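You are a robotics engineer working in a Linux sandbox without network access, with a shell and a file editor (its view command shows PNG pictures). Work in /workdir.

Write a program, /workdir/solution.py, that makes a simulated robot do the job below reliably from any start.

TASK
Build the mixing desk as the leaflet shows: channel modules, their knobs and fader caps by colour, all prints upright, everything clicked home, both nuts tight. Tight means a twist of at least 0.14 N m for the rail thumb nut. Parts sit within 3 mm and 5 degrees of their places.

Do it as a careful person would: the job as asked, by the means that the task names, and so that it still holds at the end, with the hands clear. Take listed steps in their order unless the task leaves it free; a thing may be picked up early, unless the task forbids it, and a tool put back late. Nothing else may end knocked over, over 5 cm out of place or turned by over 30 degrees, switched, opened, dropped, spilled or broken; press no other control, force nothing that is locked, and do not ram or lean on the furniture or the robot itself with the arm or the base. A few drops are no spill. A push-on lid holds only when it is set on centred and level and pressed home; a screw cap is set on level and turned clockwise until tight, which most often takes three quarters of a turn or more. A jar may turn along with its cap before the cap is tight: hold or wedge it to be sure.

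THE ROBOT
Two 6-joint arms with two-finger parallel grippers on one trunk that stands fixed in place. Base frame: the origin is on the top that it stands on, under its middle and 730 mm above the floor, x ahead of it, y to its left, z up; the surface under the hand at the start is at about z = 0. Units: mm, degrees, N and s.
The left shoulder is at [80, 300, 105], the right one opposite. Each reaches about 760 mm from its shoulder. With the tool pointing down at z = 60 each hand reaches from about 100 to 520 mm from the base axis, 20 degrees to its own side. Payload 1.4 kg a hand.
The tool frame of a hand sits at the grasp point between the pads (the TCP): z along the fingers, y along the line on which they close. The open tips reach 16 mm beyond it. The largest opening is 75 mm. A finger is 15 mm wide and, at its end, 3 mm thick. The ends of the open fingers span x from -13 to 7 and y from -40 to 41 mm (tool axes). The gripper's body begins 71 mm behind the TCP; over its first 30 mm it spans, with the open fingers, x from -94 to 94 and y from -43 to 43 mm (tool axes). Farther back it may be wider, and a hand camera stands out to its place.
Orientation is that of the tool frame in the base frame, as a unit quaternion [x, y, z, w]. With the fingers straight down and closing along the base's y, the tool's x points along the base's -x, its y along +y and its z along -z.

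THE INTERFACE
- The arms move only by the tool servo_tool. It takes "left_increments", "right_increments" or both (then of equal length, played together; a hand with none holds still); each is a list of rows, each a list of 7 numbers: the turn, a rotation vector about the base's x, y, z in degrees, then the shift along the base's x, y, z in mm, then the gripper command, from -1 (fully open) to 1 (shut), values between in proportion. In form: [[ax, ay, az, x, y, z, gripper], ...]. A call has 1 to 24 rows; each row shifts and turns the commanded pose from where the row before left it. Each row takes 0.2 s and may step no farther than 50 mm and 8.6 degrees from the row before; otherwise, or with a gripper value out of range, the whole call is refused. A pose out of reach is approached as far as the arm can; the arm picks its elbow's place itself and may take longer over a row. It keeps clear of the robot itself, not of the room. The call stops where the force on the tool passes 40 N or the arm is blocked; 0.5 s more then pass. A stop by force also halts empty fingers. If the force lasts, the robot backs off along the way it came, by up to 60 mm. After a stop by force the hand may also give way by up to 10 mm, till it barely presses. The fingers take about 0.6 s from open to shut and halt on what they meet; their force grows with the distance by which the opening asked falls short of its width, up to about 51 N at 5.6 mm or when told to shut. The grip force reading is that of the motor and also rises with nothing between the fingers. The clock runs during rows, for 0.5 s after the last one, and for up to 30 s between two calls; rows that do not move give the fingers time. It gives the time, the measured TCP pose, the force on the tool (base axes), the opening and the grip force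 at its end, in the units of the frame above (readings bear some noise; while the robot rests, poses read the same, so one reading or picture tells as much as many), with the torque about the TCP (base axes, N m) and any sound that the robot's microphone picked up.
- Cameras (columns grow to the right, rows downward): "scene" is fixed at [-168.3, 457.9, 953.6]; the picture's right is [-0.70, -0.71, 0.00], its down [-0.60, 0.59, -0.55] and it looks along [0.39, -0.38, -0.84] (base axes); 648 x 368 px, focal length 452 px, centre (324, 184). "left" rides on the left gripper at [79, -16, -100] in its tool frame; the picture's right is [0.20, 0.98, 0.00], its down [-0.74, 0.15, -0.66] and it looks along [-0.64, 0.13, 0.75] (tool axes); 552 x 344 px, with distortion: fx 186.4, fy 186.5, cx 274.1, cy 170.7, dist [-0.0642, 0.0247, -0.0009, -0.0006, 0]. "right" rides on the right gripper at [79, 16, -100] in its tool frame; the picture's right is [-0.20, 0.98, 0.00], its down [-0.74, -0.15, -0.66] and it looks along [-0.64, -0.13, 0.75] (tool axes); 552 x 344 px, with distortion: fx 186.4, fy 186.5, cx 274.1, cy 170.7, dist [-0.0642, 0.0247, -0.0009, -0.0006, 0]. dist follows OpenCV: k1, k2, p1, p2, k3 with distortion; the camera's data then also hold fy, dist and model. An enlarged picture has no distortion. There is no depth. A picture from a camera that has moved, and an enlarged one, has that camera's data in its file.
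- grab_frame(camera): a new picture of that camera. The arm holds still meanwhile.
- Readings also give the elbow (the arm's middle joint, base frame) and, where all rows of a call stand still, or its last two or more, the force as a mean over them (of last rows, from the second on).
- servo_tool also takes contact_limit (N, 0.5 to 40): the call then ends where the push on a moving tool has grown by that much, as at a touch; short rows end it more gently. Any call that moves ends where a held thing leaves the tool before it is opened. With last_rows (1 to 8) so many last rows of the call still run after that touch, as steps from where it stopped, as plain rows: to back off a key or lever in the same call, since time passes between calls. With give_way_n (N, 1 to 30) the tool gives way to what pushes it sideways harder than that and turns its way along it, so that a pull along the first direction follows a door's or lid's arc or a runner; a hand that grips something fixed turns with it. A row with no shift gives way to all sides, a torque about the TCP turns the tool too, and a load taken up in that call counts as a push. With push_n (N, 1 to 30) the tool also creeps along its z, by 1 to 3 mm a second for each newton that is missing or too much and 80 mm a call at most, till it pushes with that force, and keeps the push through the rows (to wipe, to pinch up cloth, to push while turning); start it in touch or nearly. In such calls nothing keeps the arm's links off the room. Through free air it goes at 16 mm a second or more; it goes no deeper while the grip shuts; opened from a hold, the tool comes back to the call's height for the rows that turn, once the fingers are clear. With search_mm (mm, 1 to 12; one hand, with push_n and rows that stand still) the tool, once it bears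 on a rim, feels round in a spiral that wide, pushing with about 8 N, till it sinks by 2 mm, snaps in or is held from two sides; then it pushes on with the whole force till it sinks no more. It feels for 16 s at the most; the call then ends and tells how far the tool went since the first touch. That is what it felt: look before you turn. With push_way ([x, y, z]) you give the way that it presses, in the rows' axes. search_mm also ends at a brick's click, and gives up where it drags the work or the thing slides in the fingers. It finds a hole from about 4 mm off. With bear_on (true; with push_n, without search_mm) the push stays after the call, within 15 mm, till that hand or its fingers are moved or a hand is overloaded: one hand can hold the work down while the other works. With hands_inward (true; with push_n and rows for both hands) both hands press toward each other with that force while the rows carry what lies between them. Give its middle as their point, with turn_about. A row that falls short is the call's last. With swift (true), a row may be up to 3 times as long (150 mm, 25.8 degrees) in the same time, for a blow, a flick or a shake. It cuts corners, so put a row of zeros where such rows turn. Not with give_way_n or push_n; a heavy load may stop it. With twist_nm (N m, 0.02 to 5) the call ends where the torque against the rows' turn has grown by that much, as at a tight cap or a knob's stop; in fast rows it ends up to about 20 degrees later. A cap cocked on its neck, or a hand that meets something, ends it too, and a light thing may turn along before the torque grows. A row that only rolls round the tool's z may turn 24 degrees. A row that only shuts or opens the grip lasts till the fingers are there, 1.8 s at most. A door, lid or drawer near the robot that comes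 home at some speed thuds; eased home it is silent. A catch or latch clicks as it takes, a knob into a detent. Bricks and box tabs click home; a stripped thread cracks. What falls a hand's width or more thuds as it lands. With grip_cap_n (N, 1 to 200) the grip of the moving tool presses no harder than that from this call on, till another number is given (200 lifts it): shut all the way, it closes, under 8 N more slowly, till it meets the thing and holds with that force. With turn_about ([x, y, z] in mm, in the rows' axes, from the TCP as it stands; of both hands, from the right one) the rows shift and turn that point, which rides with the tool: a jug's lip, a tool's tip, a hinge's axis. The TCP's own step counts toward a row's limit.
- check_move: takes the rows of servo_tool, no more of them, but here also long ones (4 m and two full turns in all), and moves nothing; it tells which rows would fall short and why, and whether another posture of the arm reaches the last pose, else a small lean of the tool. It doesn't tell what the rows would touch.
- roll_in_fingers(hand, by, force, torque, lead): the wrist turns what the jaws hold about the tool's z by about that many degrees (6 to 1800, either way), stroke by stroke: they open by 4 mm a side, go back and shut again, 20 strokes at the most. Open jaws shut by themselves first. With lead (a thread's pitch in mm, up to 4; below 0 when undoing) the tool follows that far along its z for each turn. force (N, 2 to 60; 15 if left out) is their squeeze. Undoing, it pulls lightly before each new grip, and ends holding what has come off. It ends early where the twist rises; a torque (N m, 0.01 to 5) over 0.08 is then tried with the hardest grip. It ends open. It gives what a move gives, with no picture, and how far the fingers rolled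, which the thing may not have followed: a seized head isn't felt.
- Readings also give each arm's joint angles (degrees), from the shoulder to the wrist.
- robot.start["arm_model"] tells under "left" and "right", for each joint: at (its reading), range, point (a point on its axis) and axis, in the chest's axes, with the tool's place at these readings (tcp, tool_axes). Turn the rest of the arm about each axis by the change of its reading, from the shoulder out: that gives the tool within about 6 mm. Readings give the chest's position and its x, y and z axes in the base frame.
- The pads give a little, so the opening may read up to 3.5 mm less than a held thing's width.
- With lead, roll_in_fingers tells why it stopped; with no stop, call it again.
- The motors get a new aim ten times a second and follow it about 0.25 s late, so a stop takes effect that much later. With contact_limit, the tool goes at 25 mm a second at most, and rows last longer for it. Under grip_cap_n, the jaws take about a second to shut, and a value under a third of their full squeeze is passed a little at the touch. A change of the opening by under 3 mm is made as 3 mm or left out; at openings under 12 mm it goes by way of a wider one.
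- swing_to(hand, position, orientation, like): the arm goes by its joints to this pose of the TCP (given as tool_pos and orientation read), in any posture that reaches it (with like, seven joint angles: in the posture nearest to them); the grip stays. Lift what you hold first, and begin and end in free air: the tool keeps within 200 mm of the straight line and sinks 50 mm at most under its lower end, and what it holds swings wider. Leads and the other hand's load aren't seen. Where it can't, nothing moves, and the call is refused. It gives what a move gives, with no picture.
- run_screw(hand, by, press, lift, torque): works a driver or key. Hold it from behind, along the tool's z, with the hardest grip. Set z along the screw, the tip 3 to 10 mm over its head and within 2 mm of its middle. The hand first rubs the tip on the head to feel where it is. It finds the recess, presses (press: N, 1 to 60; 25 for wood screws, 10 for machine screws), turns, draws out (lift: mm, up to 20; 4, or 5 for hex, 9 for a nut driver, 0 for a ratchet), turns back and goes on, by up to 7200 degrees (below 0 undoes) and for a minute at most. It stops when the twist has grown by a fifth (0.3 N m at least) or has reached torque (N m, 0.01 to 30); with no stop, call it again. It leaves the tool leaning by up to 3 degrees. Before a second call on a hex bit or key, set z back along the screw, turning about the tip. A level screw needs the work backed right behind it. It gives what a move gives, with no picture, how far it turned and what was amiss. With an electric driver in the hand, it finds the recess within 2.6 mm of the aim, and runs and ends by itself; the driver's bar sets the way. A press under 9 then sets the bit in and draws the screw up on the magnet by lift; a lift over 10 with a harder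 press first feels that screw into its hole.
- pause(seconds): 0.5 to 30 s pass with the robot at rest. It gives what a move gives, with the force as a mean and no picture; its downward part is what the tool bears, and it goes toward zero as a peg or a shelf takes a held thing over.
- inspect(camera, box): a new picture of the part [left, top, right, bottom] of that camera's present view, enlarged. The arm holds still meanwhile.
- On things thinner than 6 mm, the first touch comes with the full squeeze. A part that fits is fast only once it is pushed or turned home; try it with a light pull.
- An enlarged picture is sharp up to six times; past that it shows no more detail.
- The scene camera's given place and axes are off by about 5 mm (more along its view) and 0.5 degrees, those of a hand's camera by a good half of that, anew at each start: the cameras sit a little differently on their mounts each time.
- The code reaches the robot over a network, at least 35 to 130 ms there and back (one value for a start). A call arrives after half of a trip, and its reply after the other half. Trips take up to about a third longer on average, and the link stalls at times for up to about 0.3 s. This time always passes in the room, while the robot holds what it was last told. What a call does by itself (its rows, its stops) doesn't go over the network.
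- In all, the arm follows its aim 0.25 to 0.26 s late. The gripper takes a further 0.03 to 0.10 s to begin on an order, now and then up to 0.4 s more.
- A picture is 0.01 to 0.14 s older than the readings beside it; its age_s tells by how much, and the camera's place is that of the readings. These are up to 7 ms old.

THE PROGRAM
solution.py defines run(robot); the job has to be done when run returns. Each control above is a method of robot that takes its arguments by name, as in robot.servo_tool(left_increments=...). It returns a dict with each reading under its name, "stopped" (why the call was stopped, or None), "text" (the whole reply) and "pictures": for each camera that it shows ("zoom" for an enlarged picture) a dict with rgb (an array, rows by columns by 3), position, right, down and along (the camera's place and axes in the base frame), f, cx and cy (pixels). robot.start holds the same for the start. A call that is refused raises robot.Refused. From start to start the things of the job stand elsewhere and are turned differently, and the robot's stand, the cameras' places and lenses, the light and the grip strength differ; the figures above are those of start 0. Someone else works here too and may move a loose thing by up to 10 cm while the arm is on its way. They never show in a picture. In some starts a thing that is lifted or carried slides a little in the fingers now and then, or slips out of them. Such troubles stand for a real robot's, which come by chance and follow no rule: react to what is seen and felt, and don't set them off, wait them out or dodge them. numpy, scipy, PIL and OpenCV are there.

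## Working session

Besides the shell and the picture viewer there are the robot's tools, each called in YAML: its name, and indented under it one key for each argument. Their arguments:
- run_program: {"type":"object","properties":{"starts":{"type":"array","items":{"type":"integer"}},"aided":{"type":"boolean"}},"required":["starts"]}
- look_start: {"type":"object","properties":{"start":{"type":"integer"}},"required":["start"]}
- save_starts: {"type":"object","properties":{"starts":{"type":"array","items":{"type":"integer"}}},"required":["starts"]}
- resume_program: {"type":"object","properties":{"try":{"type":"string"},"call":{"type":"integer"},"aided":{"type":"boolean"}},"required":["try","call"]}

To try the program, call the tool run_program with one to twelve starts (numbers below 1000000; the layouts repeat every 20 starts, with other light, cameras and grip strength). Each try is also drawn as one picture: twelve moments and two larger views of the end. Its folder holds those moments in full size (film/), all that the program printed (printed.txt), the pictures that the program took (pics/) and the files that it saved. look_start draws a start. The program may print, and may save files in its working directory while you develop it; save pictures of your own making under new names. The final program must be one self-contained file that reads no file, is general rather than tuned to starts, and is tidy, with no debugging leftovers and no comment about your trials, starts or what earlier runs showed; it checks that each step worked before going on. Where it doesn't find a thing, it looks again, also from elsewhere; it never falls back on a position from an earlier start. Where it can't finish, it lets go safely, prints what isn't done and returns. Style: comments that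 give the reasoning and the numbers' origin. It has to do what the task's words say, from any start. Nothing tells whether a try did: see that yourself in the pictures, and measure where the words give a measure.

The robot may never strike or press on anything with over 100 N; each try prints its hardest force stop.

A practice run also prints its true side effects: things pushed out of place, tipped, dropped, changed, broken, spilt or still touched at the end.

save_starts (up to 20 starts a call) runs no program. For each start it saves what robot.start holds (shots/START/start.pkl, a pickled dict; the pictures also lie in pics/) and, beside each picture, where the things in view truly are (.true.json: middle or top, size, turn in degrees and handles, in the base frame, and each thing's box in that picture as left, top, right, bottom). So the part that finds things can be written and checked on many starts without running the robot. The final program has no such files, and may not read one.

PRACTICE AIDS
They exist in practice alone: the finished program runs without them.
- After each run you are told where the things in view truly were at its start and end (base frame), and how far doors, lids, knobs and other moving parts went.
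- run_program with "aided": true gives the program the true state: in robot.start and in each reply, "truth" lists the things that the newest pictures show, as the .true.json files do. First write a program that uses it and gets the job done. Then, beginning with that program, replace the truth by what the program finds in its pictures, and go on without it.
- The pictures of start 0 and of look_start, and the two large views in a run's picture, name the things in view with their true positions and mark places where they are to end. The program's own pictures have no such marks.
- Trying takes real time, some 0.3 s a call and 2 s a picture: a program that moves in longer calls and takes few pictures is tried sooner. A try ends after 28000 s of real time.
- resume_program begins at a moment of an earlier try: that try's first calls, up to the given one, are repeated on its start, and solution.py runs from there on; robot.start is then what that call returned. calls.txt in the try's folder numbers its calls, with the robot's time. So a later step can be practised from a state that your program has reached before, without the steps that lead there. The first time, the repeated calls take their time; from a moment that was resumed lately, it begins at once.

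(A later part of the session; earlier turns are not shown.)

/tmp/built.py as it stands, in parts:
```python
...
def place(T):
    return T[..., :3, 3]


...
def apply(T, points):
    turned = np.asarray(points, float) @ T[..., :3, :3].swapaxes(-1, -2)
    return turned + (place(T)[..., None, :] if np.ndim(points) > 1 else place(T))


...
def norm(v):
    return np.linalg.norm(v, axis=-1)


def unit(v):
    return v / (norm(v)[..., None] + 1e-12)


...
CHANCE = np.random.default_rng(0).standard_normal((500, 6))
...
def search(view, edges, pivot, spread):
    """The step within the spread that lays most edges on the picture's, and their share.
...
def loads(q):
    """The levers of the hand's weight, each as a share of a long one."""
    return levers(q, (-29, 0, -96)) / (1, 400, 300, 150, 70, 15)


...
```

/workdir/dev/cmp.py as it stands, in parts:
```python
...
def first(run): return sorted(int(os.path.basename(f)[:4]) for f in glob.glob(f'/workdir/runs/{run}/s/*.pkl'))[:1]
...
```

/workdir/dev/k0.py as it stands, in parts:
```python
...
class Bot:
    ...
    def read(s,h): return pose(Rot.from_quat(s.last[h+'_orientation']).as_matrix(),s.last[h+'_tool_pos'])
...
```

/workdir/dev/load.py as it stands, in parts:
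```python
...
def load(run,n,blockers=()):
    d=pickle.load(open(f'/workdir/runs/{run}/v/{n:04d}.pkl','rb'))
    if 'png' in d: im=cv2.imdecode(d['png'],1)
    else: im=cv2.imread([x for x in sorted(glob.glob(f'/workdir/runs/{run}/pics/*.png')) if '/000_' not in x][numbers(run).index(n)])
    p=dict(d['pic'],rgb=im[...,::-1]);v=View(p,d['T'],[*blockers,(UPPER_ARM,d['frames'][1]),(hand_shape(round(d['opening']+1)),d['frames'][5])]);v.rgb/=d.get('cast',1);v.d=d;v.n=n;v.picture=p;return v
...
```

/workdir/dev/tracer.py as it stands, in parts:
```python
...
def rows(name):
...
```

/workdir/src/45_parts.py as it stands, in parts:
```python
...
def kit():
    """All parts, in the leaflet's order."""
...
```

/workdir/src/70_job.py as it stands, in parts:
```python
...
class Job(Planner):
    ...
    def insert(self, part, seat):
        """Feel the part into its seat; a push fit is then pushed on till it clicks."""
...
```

View /workdir/view/a.png

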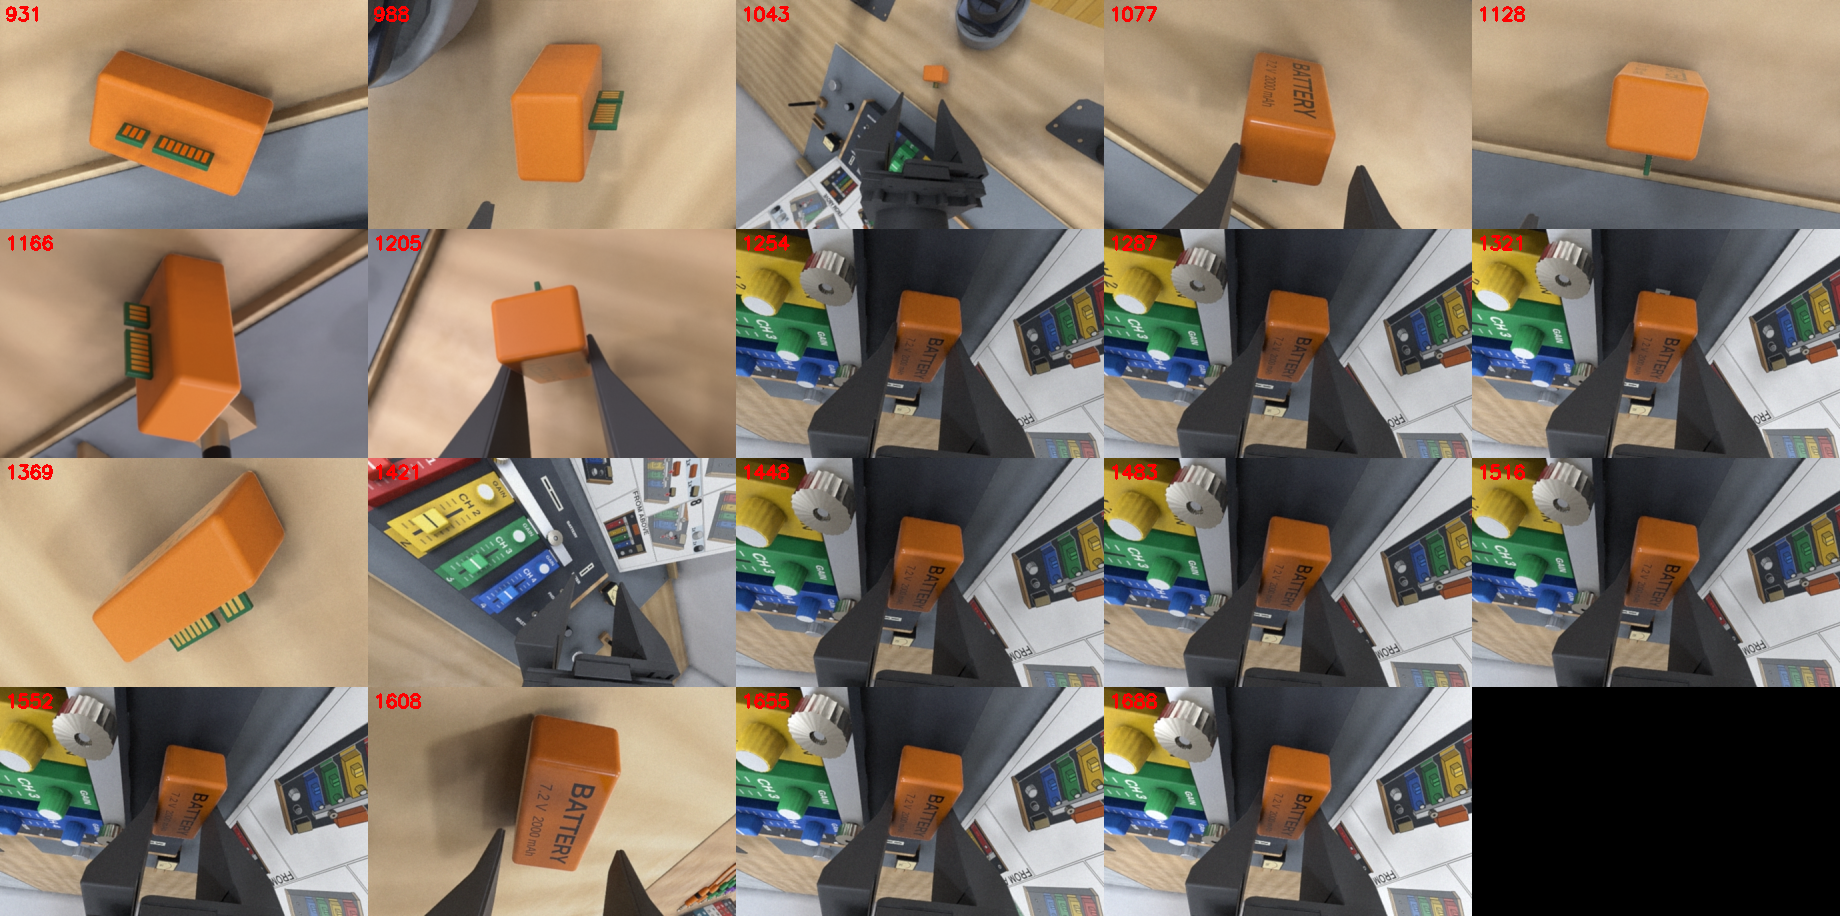

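```bash
cd /workdir && cat dev/core.py | head -60; cat dev/hook.py | head -50; cat tools/tries.py; python tools/tries.py 030 battery;python tools/tries.py 028 battery
```

```text
import glob,pickle,time,sys,json,os
for f in sorted(glob.glob('/workdir/src/*.py')): exec(compile(open(f).read(),f,'exec'))
np.set_printoptions(suppress=True,linewidth=200,precision=2)
cv2.setNumThreads(1)
def draw(view,items,scale=1,im=None,col=(0,255,0)):
    if im is None: im=cv2.resize(np.clip(view.rgb[...,::-1],0,255).astype(np.uint8),None,fx=scale,fy=scale,interpolation=cv2.INTER_CUBIC)
    for shape,T in items:
        e=view.edges(shape,T)
        for p,w in zip(e.pixel,e.weight):
            u=(p+.5)*scale-.5;cv2.circle(im,(int(u[0]*16),int(u[1]*16)),12,col if w>.5 else (255,0,255),-1,cv2.LINE_AA,4)
    return im
def crop(im,view,shape,T,scale,pad=15,size=None):
    uv=view.project(apply(T,shape.corners))*scale;a=np.maximum(uv.min(0)-pad,0).astype(int);b=np.minimum(uv.max(0)+pad,im.shape[1::-1]).astype(int)
    return im[a[1]:b[1],a[0]:b[0]]
def label(im,t):
    im=np.ascontiguousarray(im);cv2.putText(im,t,(3,12),0,.42,(0,0,0),3);cv2.putText(im,t,(3,12),0,.42,(255,255,255),1);return im
def sheet(ims,cols,out='/workdir/view/a.png',cell=None):
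    ims=[i for i in ims if i.size]
    if cell: ims=[cv2.resize(i,None,fx=min(cell[0]/i.shape[1],cell[1]/i.shape[0]),fy=min(cell[0]/i.shape[1],cell[1]/i.shape[0]),interpolation=cv2.INTER_AREA) for i in ims]
    h=max(i.shape[0] for i in ims);w=max(i.shape[1] for i in ims);M=np.zeros(((len(ims)+cols-1)//cols*h,cols*w,3),np.uint8)
    for k,i in enumerate(ims): r,c=divmod(k,cols);M[r*h:r*h+i.shape[0],c*w:c*w+i.shape[1]]=i
    cv2.imwrite(out,M)
def truth(s):
    out={}
    for f in glob.glob(f'/workdir/shots/{s%20}/pics/*.true.json'):
        for t in json.load(open(f))['things']: out[(t['name'],tuple(t['centre']))]=t
    return list(out.values())
def desk_true(s):
    b=[t for t in truth(s) if t['name']=='blue channel module'][0]['centre'];return at(b[0]-51,b[1]-261,48)
def pfit(build,P,keys,sets,spread,iters=4,reach=(4,3,2,2),quiet=False):
    """sets: list of [view, T]; fits params and poses"""
    from scipy.spatial import cKDTree
    P=dict(P)
    for it in range(iters):
        S=build(P);dS=[build({**P,k:P[k]+1e-3}) for k in keys];H=np.eye(len(keys))*.05;g=np.zeros(len(keys));sc=[]
        for st in sets:
            v=st[0];f=fit([(S,st[1])],v,spread,rough=it==0);sc.append(f.score)
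            e=v.edges(S,f.T)
            if len(e.pixel)<3: continue
            o,c=nearest_edges(v,e,reach[min(it,len(reach)-1)]);loc=apply(inv(f.T),e.points)
            idx=cKDTree(S.points+S.soft[:,None]*S.out).query(loc)[1]
            B=np.stack([dot(((d.points+d.soft[:,None]*d.out-S.points-S.soft[:,None]*S.out)[idx]*1e3)@f.T[:3,:3].T,e.gain) if len(d.points)==len(S.points) else 0*o for d in dS],1)
            A=slopes(e,apply(f.T,S.centre))@spread;r=o;W=e.weight*c/(1+(o/1.5)**2)
            K=np.linalg.solve((A.T*W)@A+np.eye(6)*2,(A.T*W)@np.c_[B,r]);M=np.c_[B,r];N=(M.T*W)@M-((A.T*W)@M).T@K
            H+=N[:-1,:-1];g+=N[:-1,-1];st[1]=f.T
        d=np.linalg.solve(H,g)
        for k,x in zip(keys,d):P[k]+=float(np.clip(x,-1,1))
    sd=np.sqrt(np.diag(np.linalg.inv(H)))
    if not quiet: print(' '.join(f'{k}={P[k]:.2f}({s:.2f})' for k,s in zip(keys,sd)));print('scores',np.array(sc))
    return P
"""dev layer: logs pictures with their model poses"""
import core,pickle,time,os
from core import *
T0=time.time()
LOG=open('log.txt','a',buffering=1)
def log(*a): print(f'[{time.time()-T0:5.0f} c{Proxy.n}]',*a,file=LOG)
class Proxy:
    n=0;truth=None
    def __init__(s,r): s._r=r;s.start=r.start;s.Refused=r.Refused;s.last=r.start
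    def __getattr__(s,k):
        f=getattr(s._r,k)
        def g(**kw):
            r=f(**kw);Proxy.n+=1
            if 'left_tool_pos' in r: s.last=r
            Proxy.truth=r.get('truth')
            if r.get('stopped'): log('STOPPED',r['stopped'])
            for l in r['text'].splitlines():
                if l.startswith('heard'): log(l)
            return r
        return g
os.makedirs('v',exist_ok=True)
_init=View.__init__
def init(s,picture,T,blockers=()): _init(s,picture,T,blockers);s.picture=picture
View.__init__=init
_look=Arm.look
def look(s,*a,**k):
    v=_look(s,*a,**k);v.n=Proxy.n;v.truth=Proxy.truth
    pickle.dump(dict(truth=v.truth,png=cv2.imencode('.png',v.picture['rgb'][...,::-1])[1],pic={k:x for k,x in v.picture.items() if k!='rgb'},T=v.T,q=s.q,arm=s.name,opening=s.opening,errors=s.errors,cast=s.cast,stand=s.stand,mount=s.mount,frames=s.frames(s.q)),open(f'v/{v.n:04d}.pkl','wb'))
    return v
Arm.look=look
TRAIL=open('trail.pkl','ab')
_play=Arm.play
def play(s,path,*a,**k):
    a0=s.aim
    try: _play(s,path,*a,**k)
    finally: pickle.dump(('play',Proxy.n,s.name,a0,s.aim,s.q,s.force,s.torque,s.opening),TRAIL);TRAIL.flush()
Arm.play=play
"""tries.py RUNPREFIX part : where each try ended"""
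import sys,re,glob
for f in sorted(glob.glob(f'/workdir/runs/{sys.argv[1]}*/log.txt')):
    L=open(f).read().splitlines();on=False;out=[];last=None
    for i,l in enumerate(L):
        if 'SEAT '+sys.argv[2] in l: on=True;out.append('| L'+l.split('lean')[1].split()[0])
        elif 'snapshot' in l or 'PUT' in l: on=False
        if not on: continue
        m=re.search(r'  at \[(.*?)\] tilt \[(.*?)\]',l)
        if m:
            last=','.join(m[1].split())
            if ' press ' in L[i-1] or ' press ' in L[i-2] or ' press ' in L[i-3]: out.append(last)
        if 'press True' in l or 'touch True' in l: out.append('CLICK('+last+')')
    print(f.split('/')[-2],*out)
030_start120 | L21 -1.1,0.2,8.6 -0.4,0.,8.8 0.6,-1.7,3.4 CLICK(0.6,-1.7,3.4)
030_start121 | L21 0.,-0.1,3.5 CLICK(0.,-0.1,3.5)
030_start122 | L30 -0.7,-0.3,9.2 -0.6,2.3,3.6 CLICK(-0.6,2.3,3.6)
030_start125 | L10 0.1,0.,1.8 CLICK(0.1,0.,1.8)
030_start127 | L31 -0.3,-0.3,9.5 -0.3,-0.1,4.1 CLICK(-0.3,-0.1,4.1)
030_start130 | L1 0.6,-1.1,2.8 CLICK(0.6,-1.1,2.8)
030_start132 | L30 0.,2.6,3.5 CLICK(0.,2.6,3.5)
030_start134 | L0 0.3,1.,1.7 CLICK(0.3,1.,1.7)
030_start135 | L40 CLICK(-0.,-2.2,5.1)
030_start136 | L20 -0.2,-1.1,8.5 -0.7,1.,3.1 CLICK(-0.7,1.,3.1)
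030_start137 | L0 -0.5,0.7,1.4 CLICK(-0.5,0.7,1.4)
030_start139 | L10 -0.7,0.8,2.2 CLICK(-0.7,0.8,2.2)
028_start81 | L20 | L20 -0.1,1.1,1.9 CLICK(-0.1,1.1,1.9)
028_start83 | L20 0.,0.6,2.4 CLICK(0.,0.6,2.4)
028_start84 | L10 -0.1,0.1,1.7 CLICK(-0.1,0.1,1.7)
028_start86 | L21 0.9,-0.4,3.6 -0.9,-0.4,8.7 -0.6,0.2,8.6 -0.3,0.9,9.6 0.9,0.6,4.5 CLICK(0.9,0.6,4.5)
028_start88 | L20 -0.7,0.4,3.3 CLICK(-0.7,0.4,3.3)
028_start89 | L0 0.2,0.1,8.2 -1.2,-0.2,2.3 CLICK(-1.2,-0.2,2.3)
028_start91 | L10 -0.1,0.2,8.3 -0.5,0.2,8.9 0.1,-0.,9.1 -0.5,-1.,3.3 CLICK(-0.5,-1.,3.3)
028_start93 | L20 -0.6,-0.2,8. 0.7,0.5,8.8 -1.8,-0.1,9.3 -1.5,1.5,10. 0.1,-0.1,10.1 | L20 -0.4,-1.2,3.2 CLICK(-0.4,-1.2,3.2)
028_start94 | L1 -1.4,0.1,7.4 -0.3,-0.1,8.2 -0.1,-0.2,8.8 0.5,1.1,9.2 0.2,0.1,9.8 1.6,0.1,4. CLICK(1.6,0.1,4.)
028_start95 | L40 -0.7,0.3,10.5 -0.2,-0.3,10.1 -0.5,0.4,10.2 -0.7,3.6,6. | L20 0.1,1.2,2.4 CLICK(0.1,1.2,2.4)
028_start97 | L40 1.1,1.2,10.4 -2.4,-3.4,-1.9 CLICK(-2.4,-3.4,-1.9)
028_start98 | L6 CLICK(-1.1,-2.5,0.4)
```

```bash
cd /workdir && cat > tools/missstat.py <<'E'
"""missstat.py RUNPREFIX..: per kind, tries per seating and where first misses ended"""
import sys,re,glob,collections,numpy as np
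np.set_printoptions(precision=1,suppress=True,linewidth=200)
S=collections.defaultdict(list)
for pre in sys.argv[1:]:
  for f in sorted(glob.glob(f'/workdir/runs/{pre}*/log.txt')):
    L=open(f).read().splitlines();cur=None
    for i,l in enumerate(L):
        m=re.search(r'SEAT (.*?) lean (\d+)',l)
        if m:
            k=m[1];k=k if k.split()[0] in('master','phones') else k.split()[-1]
            cur=dict(lean=int(m[2]),at=[],click=False,run=f.split('/')[-2]);S[k].append(cur)
        elif 'snapshot' in l or 'PUT' in l: cur=None
        if cur is None: continue
        m=re.search(r'  at \[(.*?)\] tilt',l)
        if m and any(' press ' in x or ' touch ' in x for x in L[i-5:i] if True) and not any('draw_out' in x or '  at [' in x for x in L[max(j for j in range(i) if ' press ' in L[j] or ' touch ' in L[j]):i]): cur['at'].append([float(x) for x in m[1].split()])
        if 'press True' in l or 'touch True' in l or 'HOME' in l: cur['click']=True
entry=dict(module=11,rail=32.7,nut=12.7,knob=10.8,cap=9.2,battery=11,meter=11,master=10.8,phones=10.8,aerial=12.9)
for k,v in S.items():
    miss=[[a for a in c['at'] if a[2]>entry[k]-4.6] for c in v]
    n=np.array([len(m) for m in miss]);first=np.array([entry[k]-m[0][2] for m in miss if m])
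    print(k,len(v),'fail',sum(not c['click'] for c in v),'misses',np.bincount(n),'first depth',np.sort(first))
    ins=np.array([c['at'][-1] for c in v if c['click'] and c['at'] and c['at'][-1][2]<entry[k]-4.6])
    if len(ins): print('     in: mean',ins.mean(0),'sd',ins.std(0),len(ins))
E
python tools/missstat.py 027 028 030
```

```text
module 146 fail 7 misses [125  12   4   1   0   0   1   1   2] first depth [0.3 0.6 0.6 0.8 0.8 1.  1.1 1.3 1.3 1.3 1.4 1.4 1.6 1.7 1.8 1.8 1.9 2.2 2.2 2.2 2.3]
     in: mean [ 0.4 -0.   3.5] sd [0.7 0.4 0.9] 139
rail 39 fail 4 misses [39] first depth []
     in: mean [ 0.2  0.1 -0.1] sd [0.6 0.8 0.5] 35
nut 71 fail 1 misses [65  6] first depth [-1.2 -0.5  0.1  1.   1.2  1.6]
     in: mean [ 0.3 -0.2  5.7] sd [0.5 0.4 0.8] 70
knob 143 fail 4 misses [129  12   1   0   0   0   0   0   1] first depth [-0.6 -0.3 -0.1 -0.1  0.1  0.2  0.5  0.7  1.   1.2  1.3  1.4  3.   3.5]
     in: mean [ 0.1 -0.   0.6] sd [0.6 0.4 0.8] 111
cap 143 fail 6 misses [138   4   1] first depth [1.2 1.4 2.6 2.8 4.3]
battery 41 fail 8 misses [23  5  5  6  0  1  0  0  1] first depth [0.5 0.6 1.5 1.5 1.5 1.6 1.7 1.8 2.2 2.3 2.4 2.4 2.5 2.7 2.8 3.  3.4 3.6]
     in: mean [0.1 0.3 2.8] sd [0.9 1.4 1.3] 33
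meter 42 fail 10 misses [42] first depth []
     in: mean [-0.1 -0.3  3.8] sd [0.5 1.1 1.1] 31Traceback (most recent call last):
  File "/workdir/tools/missstat.py", line 20, in <module>
    miss=[[a for a in c['at'] if a[2]>entry[k]-4.6] for c in v]
                                      ~~~~~^^^
KeyError: 'master knob'
```

```bash
cd /workdir; for r in 120 125 137 132; do echo == $r; sed -n '/SEAT aerial/,$p' runs/030_start$r/log.txt | grep -v "load\|heard" | cut -c14-150 | head -14; done
```

```text
== 120
 SEAT aerial lean 40 q [49. 49. 50. 40.  2.  1.]
   desk 1164 0.74 283 [-0.1 -0.   0.   0.8 -1.5  0.7]
   at [-1.1  0.5 25.9] tilt [0.2 0.2]  F [-0. -0. -0.] 
   desk 1166 0.80 224 [-0.2 -0.   0.1 -0.3 -0.3 -1.2]
   at [ 2.8  4.7 24.5] tilt [ 1.3 -1.4]  F [-0.  0.  8.] 
   desk 1169 0.80 213 [-0.1  0.  -0.1  0.3 -0.4 -2.1]
   at [ 3.8  5.9 24.5] tilt [ 1.3 -1.1]  F [-3. -4.  8.] 
   desk 1171 0.81 202 [-0.2  0.   0.   0.  -0.3 -0.7]
   at [ 4.3  6.4 24.5] tilt [ 1.5 -1.3]  F [-3. -3. 10.] 
   desk 1173 0.80 196 [-0.1  0.1 -0.1  0.5 -0.2 -0.8]
   at [ 4.3  6.4 24.6] tilt [ 1.2 -1.3]  F [-2. -1. 14.] 
   desk 1176 0.82 191 [-0.3  0.2 -0.  -0.6 -0.8 -1.5]
   at [ 4.9  6.7 24.7] tilt [ 1.8 -1.6]  F [-2.  0. 17.] 
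   desk 1178 0.84 192 [-0.3  0.2 -0.  -0.3 -0.7 -1.4]
== 125
SEAT aerial lean 41 q [48. 47. 54. 37.  1.  4.]
  desk 872 0.74 287 [ 0.1 -0.1  0.   0.4 -1.7  0.9]
  at [ 0.7  0.8 23.9] tilt [ 0.2 -0.1]  F [-2. -3. -1.] 
  desk 874 0.77 302 [-0.1 -0.   0.2 -0.1  0.2  0.8]
  at [ 0.5 -0.2 16.8] tilt [-0.3  0.1]  F [-2. -1.  0.] 
  touch False -0.5:3 -1.0:6 -1.4:9 side [-0.3  0.4] F [-0. -2.]
  press False -2.5:12 side [-1.4 -1.8] F [1. 1.]
  desk 880 0.73 302 [-0.4  0.3  0.2 -1.9 -1.8 -3.6]
  at [ 0.2 -0.6 11.2] tilt [ 0.3 -0.3]  F [ 1.  1. 12.] 
  draw_out False 3.4:0 3.6:0 5.4:-0 side [1.7 1.2] F [ 0. -0.]
  desk 884 0.72 350 [ 0.4 -0.  -0.1  1.8  1.6  4. ]
  at [ 0.  -1.2 12.8] tilt [ 0.1 -0.5]  F [ 0. -0. -0.] 
  desk 886 0.78 299 [ 0.1 -0.1  0.  -0.1 -0.3 -0.2]
  at [-0.2  0.4 17.1] tilt [ 0.2 -0.1]  F [-2. -2. -1.] 
== 137
 SEAT aerial lean 39 q [54. 50. 45. 43. -6. -2.]
   desk 1162 0.67 340 [-0.4  0.1  0.1  0.3 -0.4 -1.1]
   at [ 0.1  0.6 29.1] tilt [ 0.7 -0.3]  F [-2. -4. -2.] 
   desk 1164 0.66 395 [-0.  -0.2  0.  -0.7  0.3  1.9]
   at [-0.3 -0.1 12.7] tilt [0.1 0.4]  F [ 1.  1. -0.] 
   desk 1166 0.68 386 [-0.  -0.   0.  -0.5 -0.  -0.4]
   at [ 0.3 -0.4 13.5] tilt [-0.1  0.3]  F [1. 2. 0.] 
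   desk 1168 0.68 373 [-0.   0.1 -0.   0.   0.2 -0.8]
   at [ 1.6  1.3 19.9] tilt [ 0.5 -0.1]  F [ 0. -2. -1.] 
   desk 1170 0.67 392 [-0.1 -0.   0.1 -1.1  0.5  0. ]
   at [ 1.  -0.9 15. ] tilt [-0.  -0.1]  F [-2. -2. -1.] 
   desk 1172 0.67 394 [ 0.   0.  -0.   0.   0.3 -0.2]
   at [ 0.  -0.6 16.6] tilt [-0.  -0.1]  F [-2. -1. -1.] 
   touch False -0.8:1 -3.2:3 -4.5:3 -5.4:7 side [0.8 1.7] F [ 2. -1.]
== 132
SEAT aerial lean 46 q [ -3.   1. 119.  29.  39.  47.]
  desk 783 0.61 1096 [ 0.2  0.2 -0.  -0.4  1.   0.2]
  at [-0.   0.7 25.9] tilt [-0.1  0.1]  F [0. 0. 1.] 
  desk 785 0.59 1030 [ 0.2  0.1 -0.1 -0.6 -0.2  0.2]
  at [ 0.9 -0.4 16.7] tilt [-0.3 -0.2]  F [-1.  1.  0.] 
  desk 787 0.59 1010 [ 0.1  0.  -0.1 -0.2  0.1  0.1]
  at [ 0.6 -0.3 15.8] tilt [-0.2 -0.3]  F [-1.  0. -2.] 
  touch False -1.0:6 -3.1:2 -4.7:5 -6.3:3 -8.3:6 -8.8:8 side [ 1.1 -0.9] F [-0.  2.]
  press False -2.3:11 side [-1.3  1.9] F [1. 0.]
  desk 796 0.61 642 [-0.1  0.3  0.1 -1.4  1.3 -3.2]
  at [ 1.4 -1.4  3.7] tilt [ 0.  -0.6]  F [ 1.  0. 11.] 
  press True -1.5:13 -5.4:12 side [-0.9  1.7] F [ 2. -3.]
HOME aerial click
PRINT The desk is built.
```

```bash
cd /workdir && cat > /tmp/reg.py <<'E'
import sys;sys.path.insert(0,'/workdir/dev')
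from load import *
import re,collections
K={p.name:p for p in kit()};rows=[];first=collections.defaultdict(list)
for pre in ('027','028','030'):
  for f in sorted(glob.glob(f'/workdir/runs/{pre}*/log.txt')):
    d=os.path.dirname(f);L=open(f).read().splitlines();loads={}
    with open(d+'/loads.pkl','rb') as h:
        while True:
            try: x=pickle.load(h);loads[x[1]]=x
            except Exception: break
    seats=[];cur=None;pressed=False
    for i,l in enumerate(L):
        m=re.search(r'SEAT (.*?) lean (\d+)',l)
        if m: cur=dict(name=m[1],lean=int(m[2]),at=[],click=False,run=d.split('/')[-1],slid=False);seats.append(cur);pressed=False
        elif 'snapshot' in l or 'PUT' in l: cur=None
        if cur is None: continue
        if ' press ' in l or ' touch ' in l: pressed=True
        if 'draw_out' in l: pressed=False
        if 'SLID' in l and cur['at']: cur['slid']=True
        m=re.search(r'  desk (\d+) (\S+) (\d+)',l)
        if m: n=int(m[1]);dl=int(m[3])
        m=re.search(r'  at \[(.*?)\] tilt',l)
        if m and pressed: cur['at'].append((n,np.array([float(x) for x in m[1].split()]),dl));pressed=False
        if 'press True' in l or 'touch True' in l or 'HOME' in l: cur['click']=True
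    for c in seats:
        p=K[c['name']]
        if not c['at'] or not c['click'] or c['at'][-1][1][2]>p.entry-4.6 or c['slid']: continue
        n0,a0,dl=c['at'][0];n1,a1,_=c['at'][-1]
        v=pickle.load(open(f'{d}/v/{n0:04d}.pkl','rb'));ray=place(p.seat)+p.entry*Z+np.mean(p.feet,0)-place(v['T']);cot=norm(ray[:2])/-ray[2];h=unit(ray[:2])
        if len(c['at'])==1: first[type(p).__name__].append((a1[:2]@h,a1[0]*h[1]-a1[1]*h[0],cot));continue
        if n0 not in loads or n1 not in loads: continue
        h0,h1,tool=loads[n0][3],loads[n1][3],loads[n1][5]
        pin=a1+apply(tool@h0,np.mean(p.feet,0))-apply(tool@h1,np.mean(p.feet,0))
        rows.append((c['name'],c['run'][4:],c['lean'],len(c['at'])-1,round(p.entry-a0[2],1),round(cot,2),round(pin[:2]@h,1),round(pin[0]*h[1]-pin[1]*h[0],1),round(pin[2],1),dl))
for r in sorted(rows,key=lambda r:(r[0].split()[-1],r[4])): print(*r)
for k,v in first.items(): v=np.array(v);print(k,len(v),v.mean(0),v.std(0))
E
python /tmp/reg.py; grep -n "heighten" src/*.py
```

```text
aerial start98 29 5 -0.8 1.28 2.1 -0.7 5.4 423
aerial start125 41 1 1.7 2.06 2.3 -0.2 2.7 302
aerial start79 21 1 10.5 0.27 0.8 -1.7 -5.8 1216
battery start97 40 1 0.6 2.44 -3.6 -2.0 -2.0 337
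battery start67 30 2 1.5 1.61 3.1 0.6 3.4 565
battery start72 30 2 1.5 1.68 1.7 1.1 3.5 546
battery start127 31 1 1.5 1.68 0.1 -0.3 3.9 550
battery start62 30 2 1.6 1.57 2.3 -0.2 3.7 555
battery start76 30 3 1.7 1.59 1.4 0.7 2.9 536
battery start122 30 1 1.8 1.62 2.5 -0.9 3.4 529
battery start60 20 3 2.2 1.12 1.9 -1.3 3.1 780
battery start64 10 3 2.4 0.38 0.8 1.5 2.1 1123
battery start120 21 2 2.4 1.2 2.5 -0.3 2.6 737
battery start136 20 1 2.5 1.2 1.3 -0.9 2.7 594
battery start91 10 3 2.7 0.84 2.4 0.3 2.0 694
battery start89 0 1 2.8 0.63 0.5 -1.2 1.6 1036
battery start94 1 5 3.6 0.58 1.8 1.3 1.1 680
battery start86 21 4 7.4 1.39 1.7 -0.7 3.5 190
yellow knob start79 1 1 -0.6 0.66 -0.9 -0.2 1.6 2839
red knob start130 10 1 -0.1 0.47 -0.1 -0.4 1.5 1803
yellow knob start139 0 2 -0.1 0.66 -0.8 -0.0 1.4 2888
green knob start81 10 1 0.1 0.49 -0.4 -0.4 1.1 2186
green knob start86 1 1 0.2 0.68 -0.0 -0.6 1.1 2124
phones knob start62 0 1 0.4 0.64 -0.7 0.5 0.7 1665
phones knob start136 0 1 0.5 0.68 -0.5 0.9 0.7 1317
phones knob start130 0 5 0.6 0.68 -0.2 1.2 0.5 1885
red knob start62 50 1 0.7 6.55 1.2 0.6 0.5 1378
green knob start95 0 1 1.0 0.71 -0.1 -0.2 -0.0 2431
green knob start65 0 1 1.2 0.68 0.1 -0.7 -0.0 2567
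master knob start88 1 1 1.3 0.72 0.7 0.3 -0.6 1648
master knob start120 0 1 1.3 0.71 0.7 0.8 0.3 1609
yellow knob start127 20 1 1.3 0.27 -0.6 0.3 0.3 2290
master knob start72 1 1 1.5 0.7 0.9 0.2 -0.2 1571
phones knob start139 1 1 1.5 0.68 0.5 0.6 -0.2 921
master knob start98 1 2 2.0 0.65 0.9 0.5 -1.1 1414
master knob start75 9 1 2.1 0.47 0.5 0.4 -0.8 989
master knob start93 2 2 2.3 0.73 1.8 0.3 -1.6 1257
master knob start134 1 1 2.3 0.65 1.5 0.4 -1.0 1397
yellow module start81 11 2 0.3 0.9 0.2 0.7 4.6 1851
red module start60 1 1 0.6 0.61 0.4 -0.6 4.4 1059
red module start95 1 1 0.6 0.6 0.5 -1.1 3.8 1057
blue module start121 30 1 0.8 1.77 0.9 0.6 3.3 1875
blue module start122 30 2 0.8 1.61 2.2 0.3 3.0 1837
yellow module start94 1 1 1.0 0.58 0.2 0.9 3.5 1963
red module start94 1 6 1.1 0.58 0.9 1.7 3.3 1443
blue module start86 30 1 1.3 1.62 1.3 0.3 2.6 1839
red module start134 20 1 1.3 1.1 0.8 0.1 4.0 1384
green module start134 30 3 1.3 1.58 3.2 -0.1 2.9 2056
blue module start139 20 1 1.4 1.36 2.2 0.3 3.1 1727
green module start83 29 7 1.6 1.87 2.7 0.4 2.7 2193
green module start122 20 1 1.7 1.18 0.8 0.3 2.9 1933
green module start137 1 1 1.8 0.63 1.1 0.1 0.6 2315
green module start98 20 1 1.9 1.26 1.5 0.2 1.9 1984
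green module start94 1 2 2.2 0.59 1.3 0.8 2.4 2143
green module start120 0 2 2.2 0.63 1.0 0.2 2.3 2299
green module start67 0 1 2.3 0.65 0.8 -0.1 2.4 2293
left nut start84 29 1 -1.2 1.84 -1.5 -0.2 6.8 672
left nut start88 20 1 -0.5 1.36 -0.0 0.5 6.2 849
left nut start94 0 1 0.1 0.66 -0.6 0.8 6.0 2074
right nut start98 10 1 1.0 0.87 1.7 0.4 4.6 1257
right nut start86 8 1 1.2 0.5 0.5 -0.0 4.7 1939
right nut start72 12 1 1.6 0.4 0.7 0.0 3.9 2114
Module 121 [0.34 0.02 0.89] [0.62 0.35 0.37]
Rail 35 [-0.12  0.21  1.29] [0.73 0.61 0.48]
Nut 64 [-0.03  0.1   0.9 ] [0.61 0.4  0.63]
Knob 145 [-0.05  0.01  0.77] [0.53 0.42 1.29]
Meter 31 [0.67 0.1  0.73] [0.92 0.57 0.33]
Aerial 22 [1.38 0.11 1.69] [1.77 0.72 1.31]
Battery 18 [1.05 0.02 1.04] [0.82 0.58 0.56]
src/45_parts.py:17:def heighten(doubt, up, by, accuracy):
src/70_job.py:189:        step, self.doubt = heighten(self.doubt + FIRM ** 2, self.arm.tool[2, :3], rise, 0.6)
```

```bash
cd /workdir && cat > /tmp/sim.py <<'E'
import sys;sys.path.insert(0,'/workdir/dev')
from core import *
def mk(holes):
    C=np.exp(-(norm(holes[:,None]-holes)/1.2)**2)
    def f(m):
        odds=np.prod(1-0.9*np.exp(-(norm(holes[:,None]-np.reshape(m,(-1,2)))/1.2)**2),axis=1)
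        return holes[(odds@C).argmax()]
    return f
for name,h in [('0.8',0.8*CHANCE[:,:2]),('mix.4',0.8*CHANCE[:,:2]*np.exp(0.4*CHANCE[:,2:3])),('mix.6',0.8*CHANCE[:,:2]*np.exp(0.6*CHANCE[:,2:3])),('1.2',1.2*CHANCE[:,:2])]:
    f=mk(h);r=np.random.default_rng(0);out=[]
    for R in (0.6,1.2,1.8,2.4,3.0):
        ns=[]
        for _ in range(150):
            a=r.uniform(0,7);hole=R*np.array([np.cos(a),np.sin(a)]);m=[]
            while len(m)<12:
                p=f(m)+r.normal(0,.5,2)
                if norm(p-hole)<1.1: break
                m.append(p+r.normal(0,.3,2))
            ns.append(len(m))
        ns=np.array(ns);out.append(f'R{R}: {ns.mean():.1f} f8 {(ns>=8).mean():.2f} f12 {(ns>=12).mean():.2f}')
    print(name,*out,sep=' | ')
E
python /tmp/sim.py
```

```text
0.8 | R0.6: 0.3 f8 0.00 f12 0.00 | R1.2: 1.7 f8 0.01 f12 0.01 | R1.8: 5.6 f8 0.27 f12 0.08 | R2.4: 10.3 f8 0.81 f12 0.59 | R3.0: 11.4 f8 0.95 f12 0.85
mix.4 | R0.6: 0.3 f8 0.00 f12 0.00 | R1.2: 1.6 f8 0.01 f12 0.00 | R1.8: 5.0 f8 0.19 f12 0.03 | R2.4: 9.6 f8 0.74 f12 0.43 | R3.0: 11.2 f8 0.93 f12 0.77
mix.6 | R0.6: 0.3 f8 0.00 f12 0.00 | R1.2: 1.5 f8 0.01 f12 0.00 | R1.8: 5.2 f8 0.19 f12 0.10 | R2.4: 9.2 f8 0.75 f12 0.33 | R3.0: 10.8 f8 0.93 f12 0.66
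1.2 | R0.6: 0.3 f8 0.00 f12 0.00 | R1.2: 1.4 f8 0.02 f12 0.00 | R1.8: 4.1 f8 0.14 f12 0.03 | R2.4: 8.4 f8 0.59 f12 0.29 | R3.0: 11.2 f8 0.93 f12 0.77
```

```bash
cd /workdir && cat > /tmp/sim.py <<'E'
import sys;sys.path.insert(0,'/workdir/dev')
from core import *
def mk(holes,w,k):
    C=np.exp(-(norm(holes[:,None]-holes)/1.2)**k)
    def f(m):
        odds=np.prod(1-w*np.exp(-(norm(holes[:,None]-np.reshape(m,(-1,2)))/1.2)**k),axis=1)
        return holes[(odds@C).argmax()]
    return f
c=CHANCE[:,:2];mix=np.exp(0.4*CHANCE[:,2:3])
for name,h,w,k in [('1.2',1.2*c,.9,2),('1.5',1.5*c,.9,2),('1.2m',1.2*c*mix,.9,2),('1.0 k4',1.0*c,.9,4),('1.2 k4',1.2*c,.9,4),('1.0m k4',1.0*c*mix,.95,4)]:
    f=mk(h,w,k);r=np.random.default_rng(0);out=[]
    for cap in (0.8,1.2):
      out=[]
      for R in (0.5,1.2,1.8,2.4):
        ns=[]
        for _ in range(300):
            a=r.uniform(0,7);hole=R*np.array([np.cos(a),np.sin(a)]);m=[]
            while len(m)<10:
                p=f(m)+r.normal(0,.5,2)
                if norm(p-hole)<cap: break
                m.append(p+r.normal(0,.3,2))
            ns.append(len(m))
        ns=np.array(ns);out.append(f'R{R}: {ns.mean():.1f} f8 {(ns>=8).mean():.2f} f10 {(ns>=10).mean():.2f}')
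      print(name,cap,f([]),*out,sep=' | ')
E
python /tmp/sim.py
```

```text
1.2 | 0.8 | [-0.03  0.01] | R0.5: 1.3 f8 0.05 f10 0.05 | R1.2: 3.8 f8 0.17 f10 0.12 | R1.8: 6.5 f8 0.42 f10 0.28 | R2.4: 8.9 f8 0.79 f10 0.69
1.2 | 1.2 | [-0.03  0.01] | R0.5: 0.1 f8 0.00 f10 0.00 | R1.2: 1.3 f8 0.00 f10 0.00 | R1.8: 3.7 f8 0.07 f10 0.03 | R2.4: 7.1 f8 0.50 f10 0.34
1.5 | 0.8 | [-0.04  0.01] | R0.5: 1.8 f8 0.12 f10 0.11 | R1.2: 3.8 f8 0.21 f10 0.18 | R1.8: 6.1 f8 0.38 f10 0.26 | R2.4: 8.3 f8 0.70 f10 0.59
1.5 | 1.2 | [-0.04  0.01] | R0.5: 0.1 f8 0.00 f10 0.00 | R1.2: 1.3 f8 0.01 f10 0.00 | R1.8: 3.5 f8 0.08 f10 0.02 | R2.4: 6.2 f8 0.35 f10 0.21
1.2m | 0.8 | [-0.02  0.  ] | R0.5: 1.1 f8 0.04 f10 0.04 | R1.2: 3.7 f8 0.17 f10 0.13 | R1.8: 6.6 f8 0.44 f10 0.30 | R2.4: 8.8 f8 0.77 f10 0.68
1.2m | 1.2 | [-0.02  0.  ] | R0.5: 0.1 f8 0.00 f10 0.00 | R1.2: 1.2 f8 0.01 f10 0.00 | R1.8: 4.1 f8 0.12 f10 0.06 | R2.4: 6.9 f8 0.44 f10 0.30
1.0 k4 | 0.8 | [-0.03  0.01] | R0.5: 1.4 f8 0.05 f10 0.04 | R1.2: 3.9 f8 0.18 f10 0.12 | R1.8: 6.6 f8 0.45 f10 0.33 | R2.4: 8.8 f8 0.78 f10 0.69
1.0 k4 | 1.2 | [-0.03  0.01] | R0.5: 0.1 f8 0.00 f10 0.00 | R1.2: 1.2 f8 0.00 f10 0.00 | R1.8: 3.9 f8 0.10 f10 0.04 | R2.4: 6.8 f8 0.46 f10 0.31
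1.2 k4 | 0.8 | [-0.03  0.01] | R0.5: 1.8 f8 0.11 f10 0.09 | R1.2: 3.6 f8 0.17 f10 0.14 | R1.8: 6.1 f8 0.40 f10 0.28 | R2.4: 8.3 f8 0.71 f10 0.56
1.2 k4 | 1.2 | [-0.03  0.01] | R0.5: 0.1 f8 0.00 f10 0.00 | R1.2: 1.1 f8 0.01 f10 0.00 | R1.8: 3.7 f8 0.09 f10 0.05 | R2.4: 6.5 f8 0.42 f10 0.30
1.0m k4 | 0.8 | [-0.09  0.12] | R0.5: 1.5 f8 0.07 f10 0.07 | R1.2: 4.1 f8 0.22 f10 0.19 | R1.8: 6.6 f8 0.43 f10 0.31 | R2.4: 8.5 f8 0.73 f10 0.60
1.0m k4 | 1.2 | [-0.09  0.12] | R0.5: 0.2 f8 0.00 f10 0.00 | R1.2: 1.2 f8 0.01 f10 0.00 | R1.8: 3.8 f8 0.08 f10 0.04 | R2.4: 6.2 f8 0.35 f10 0.19
```

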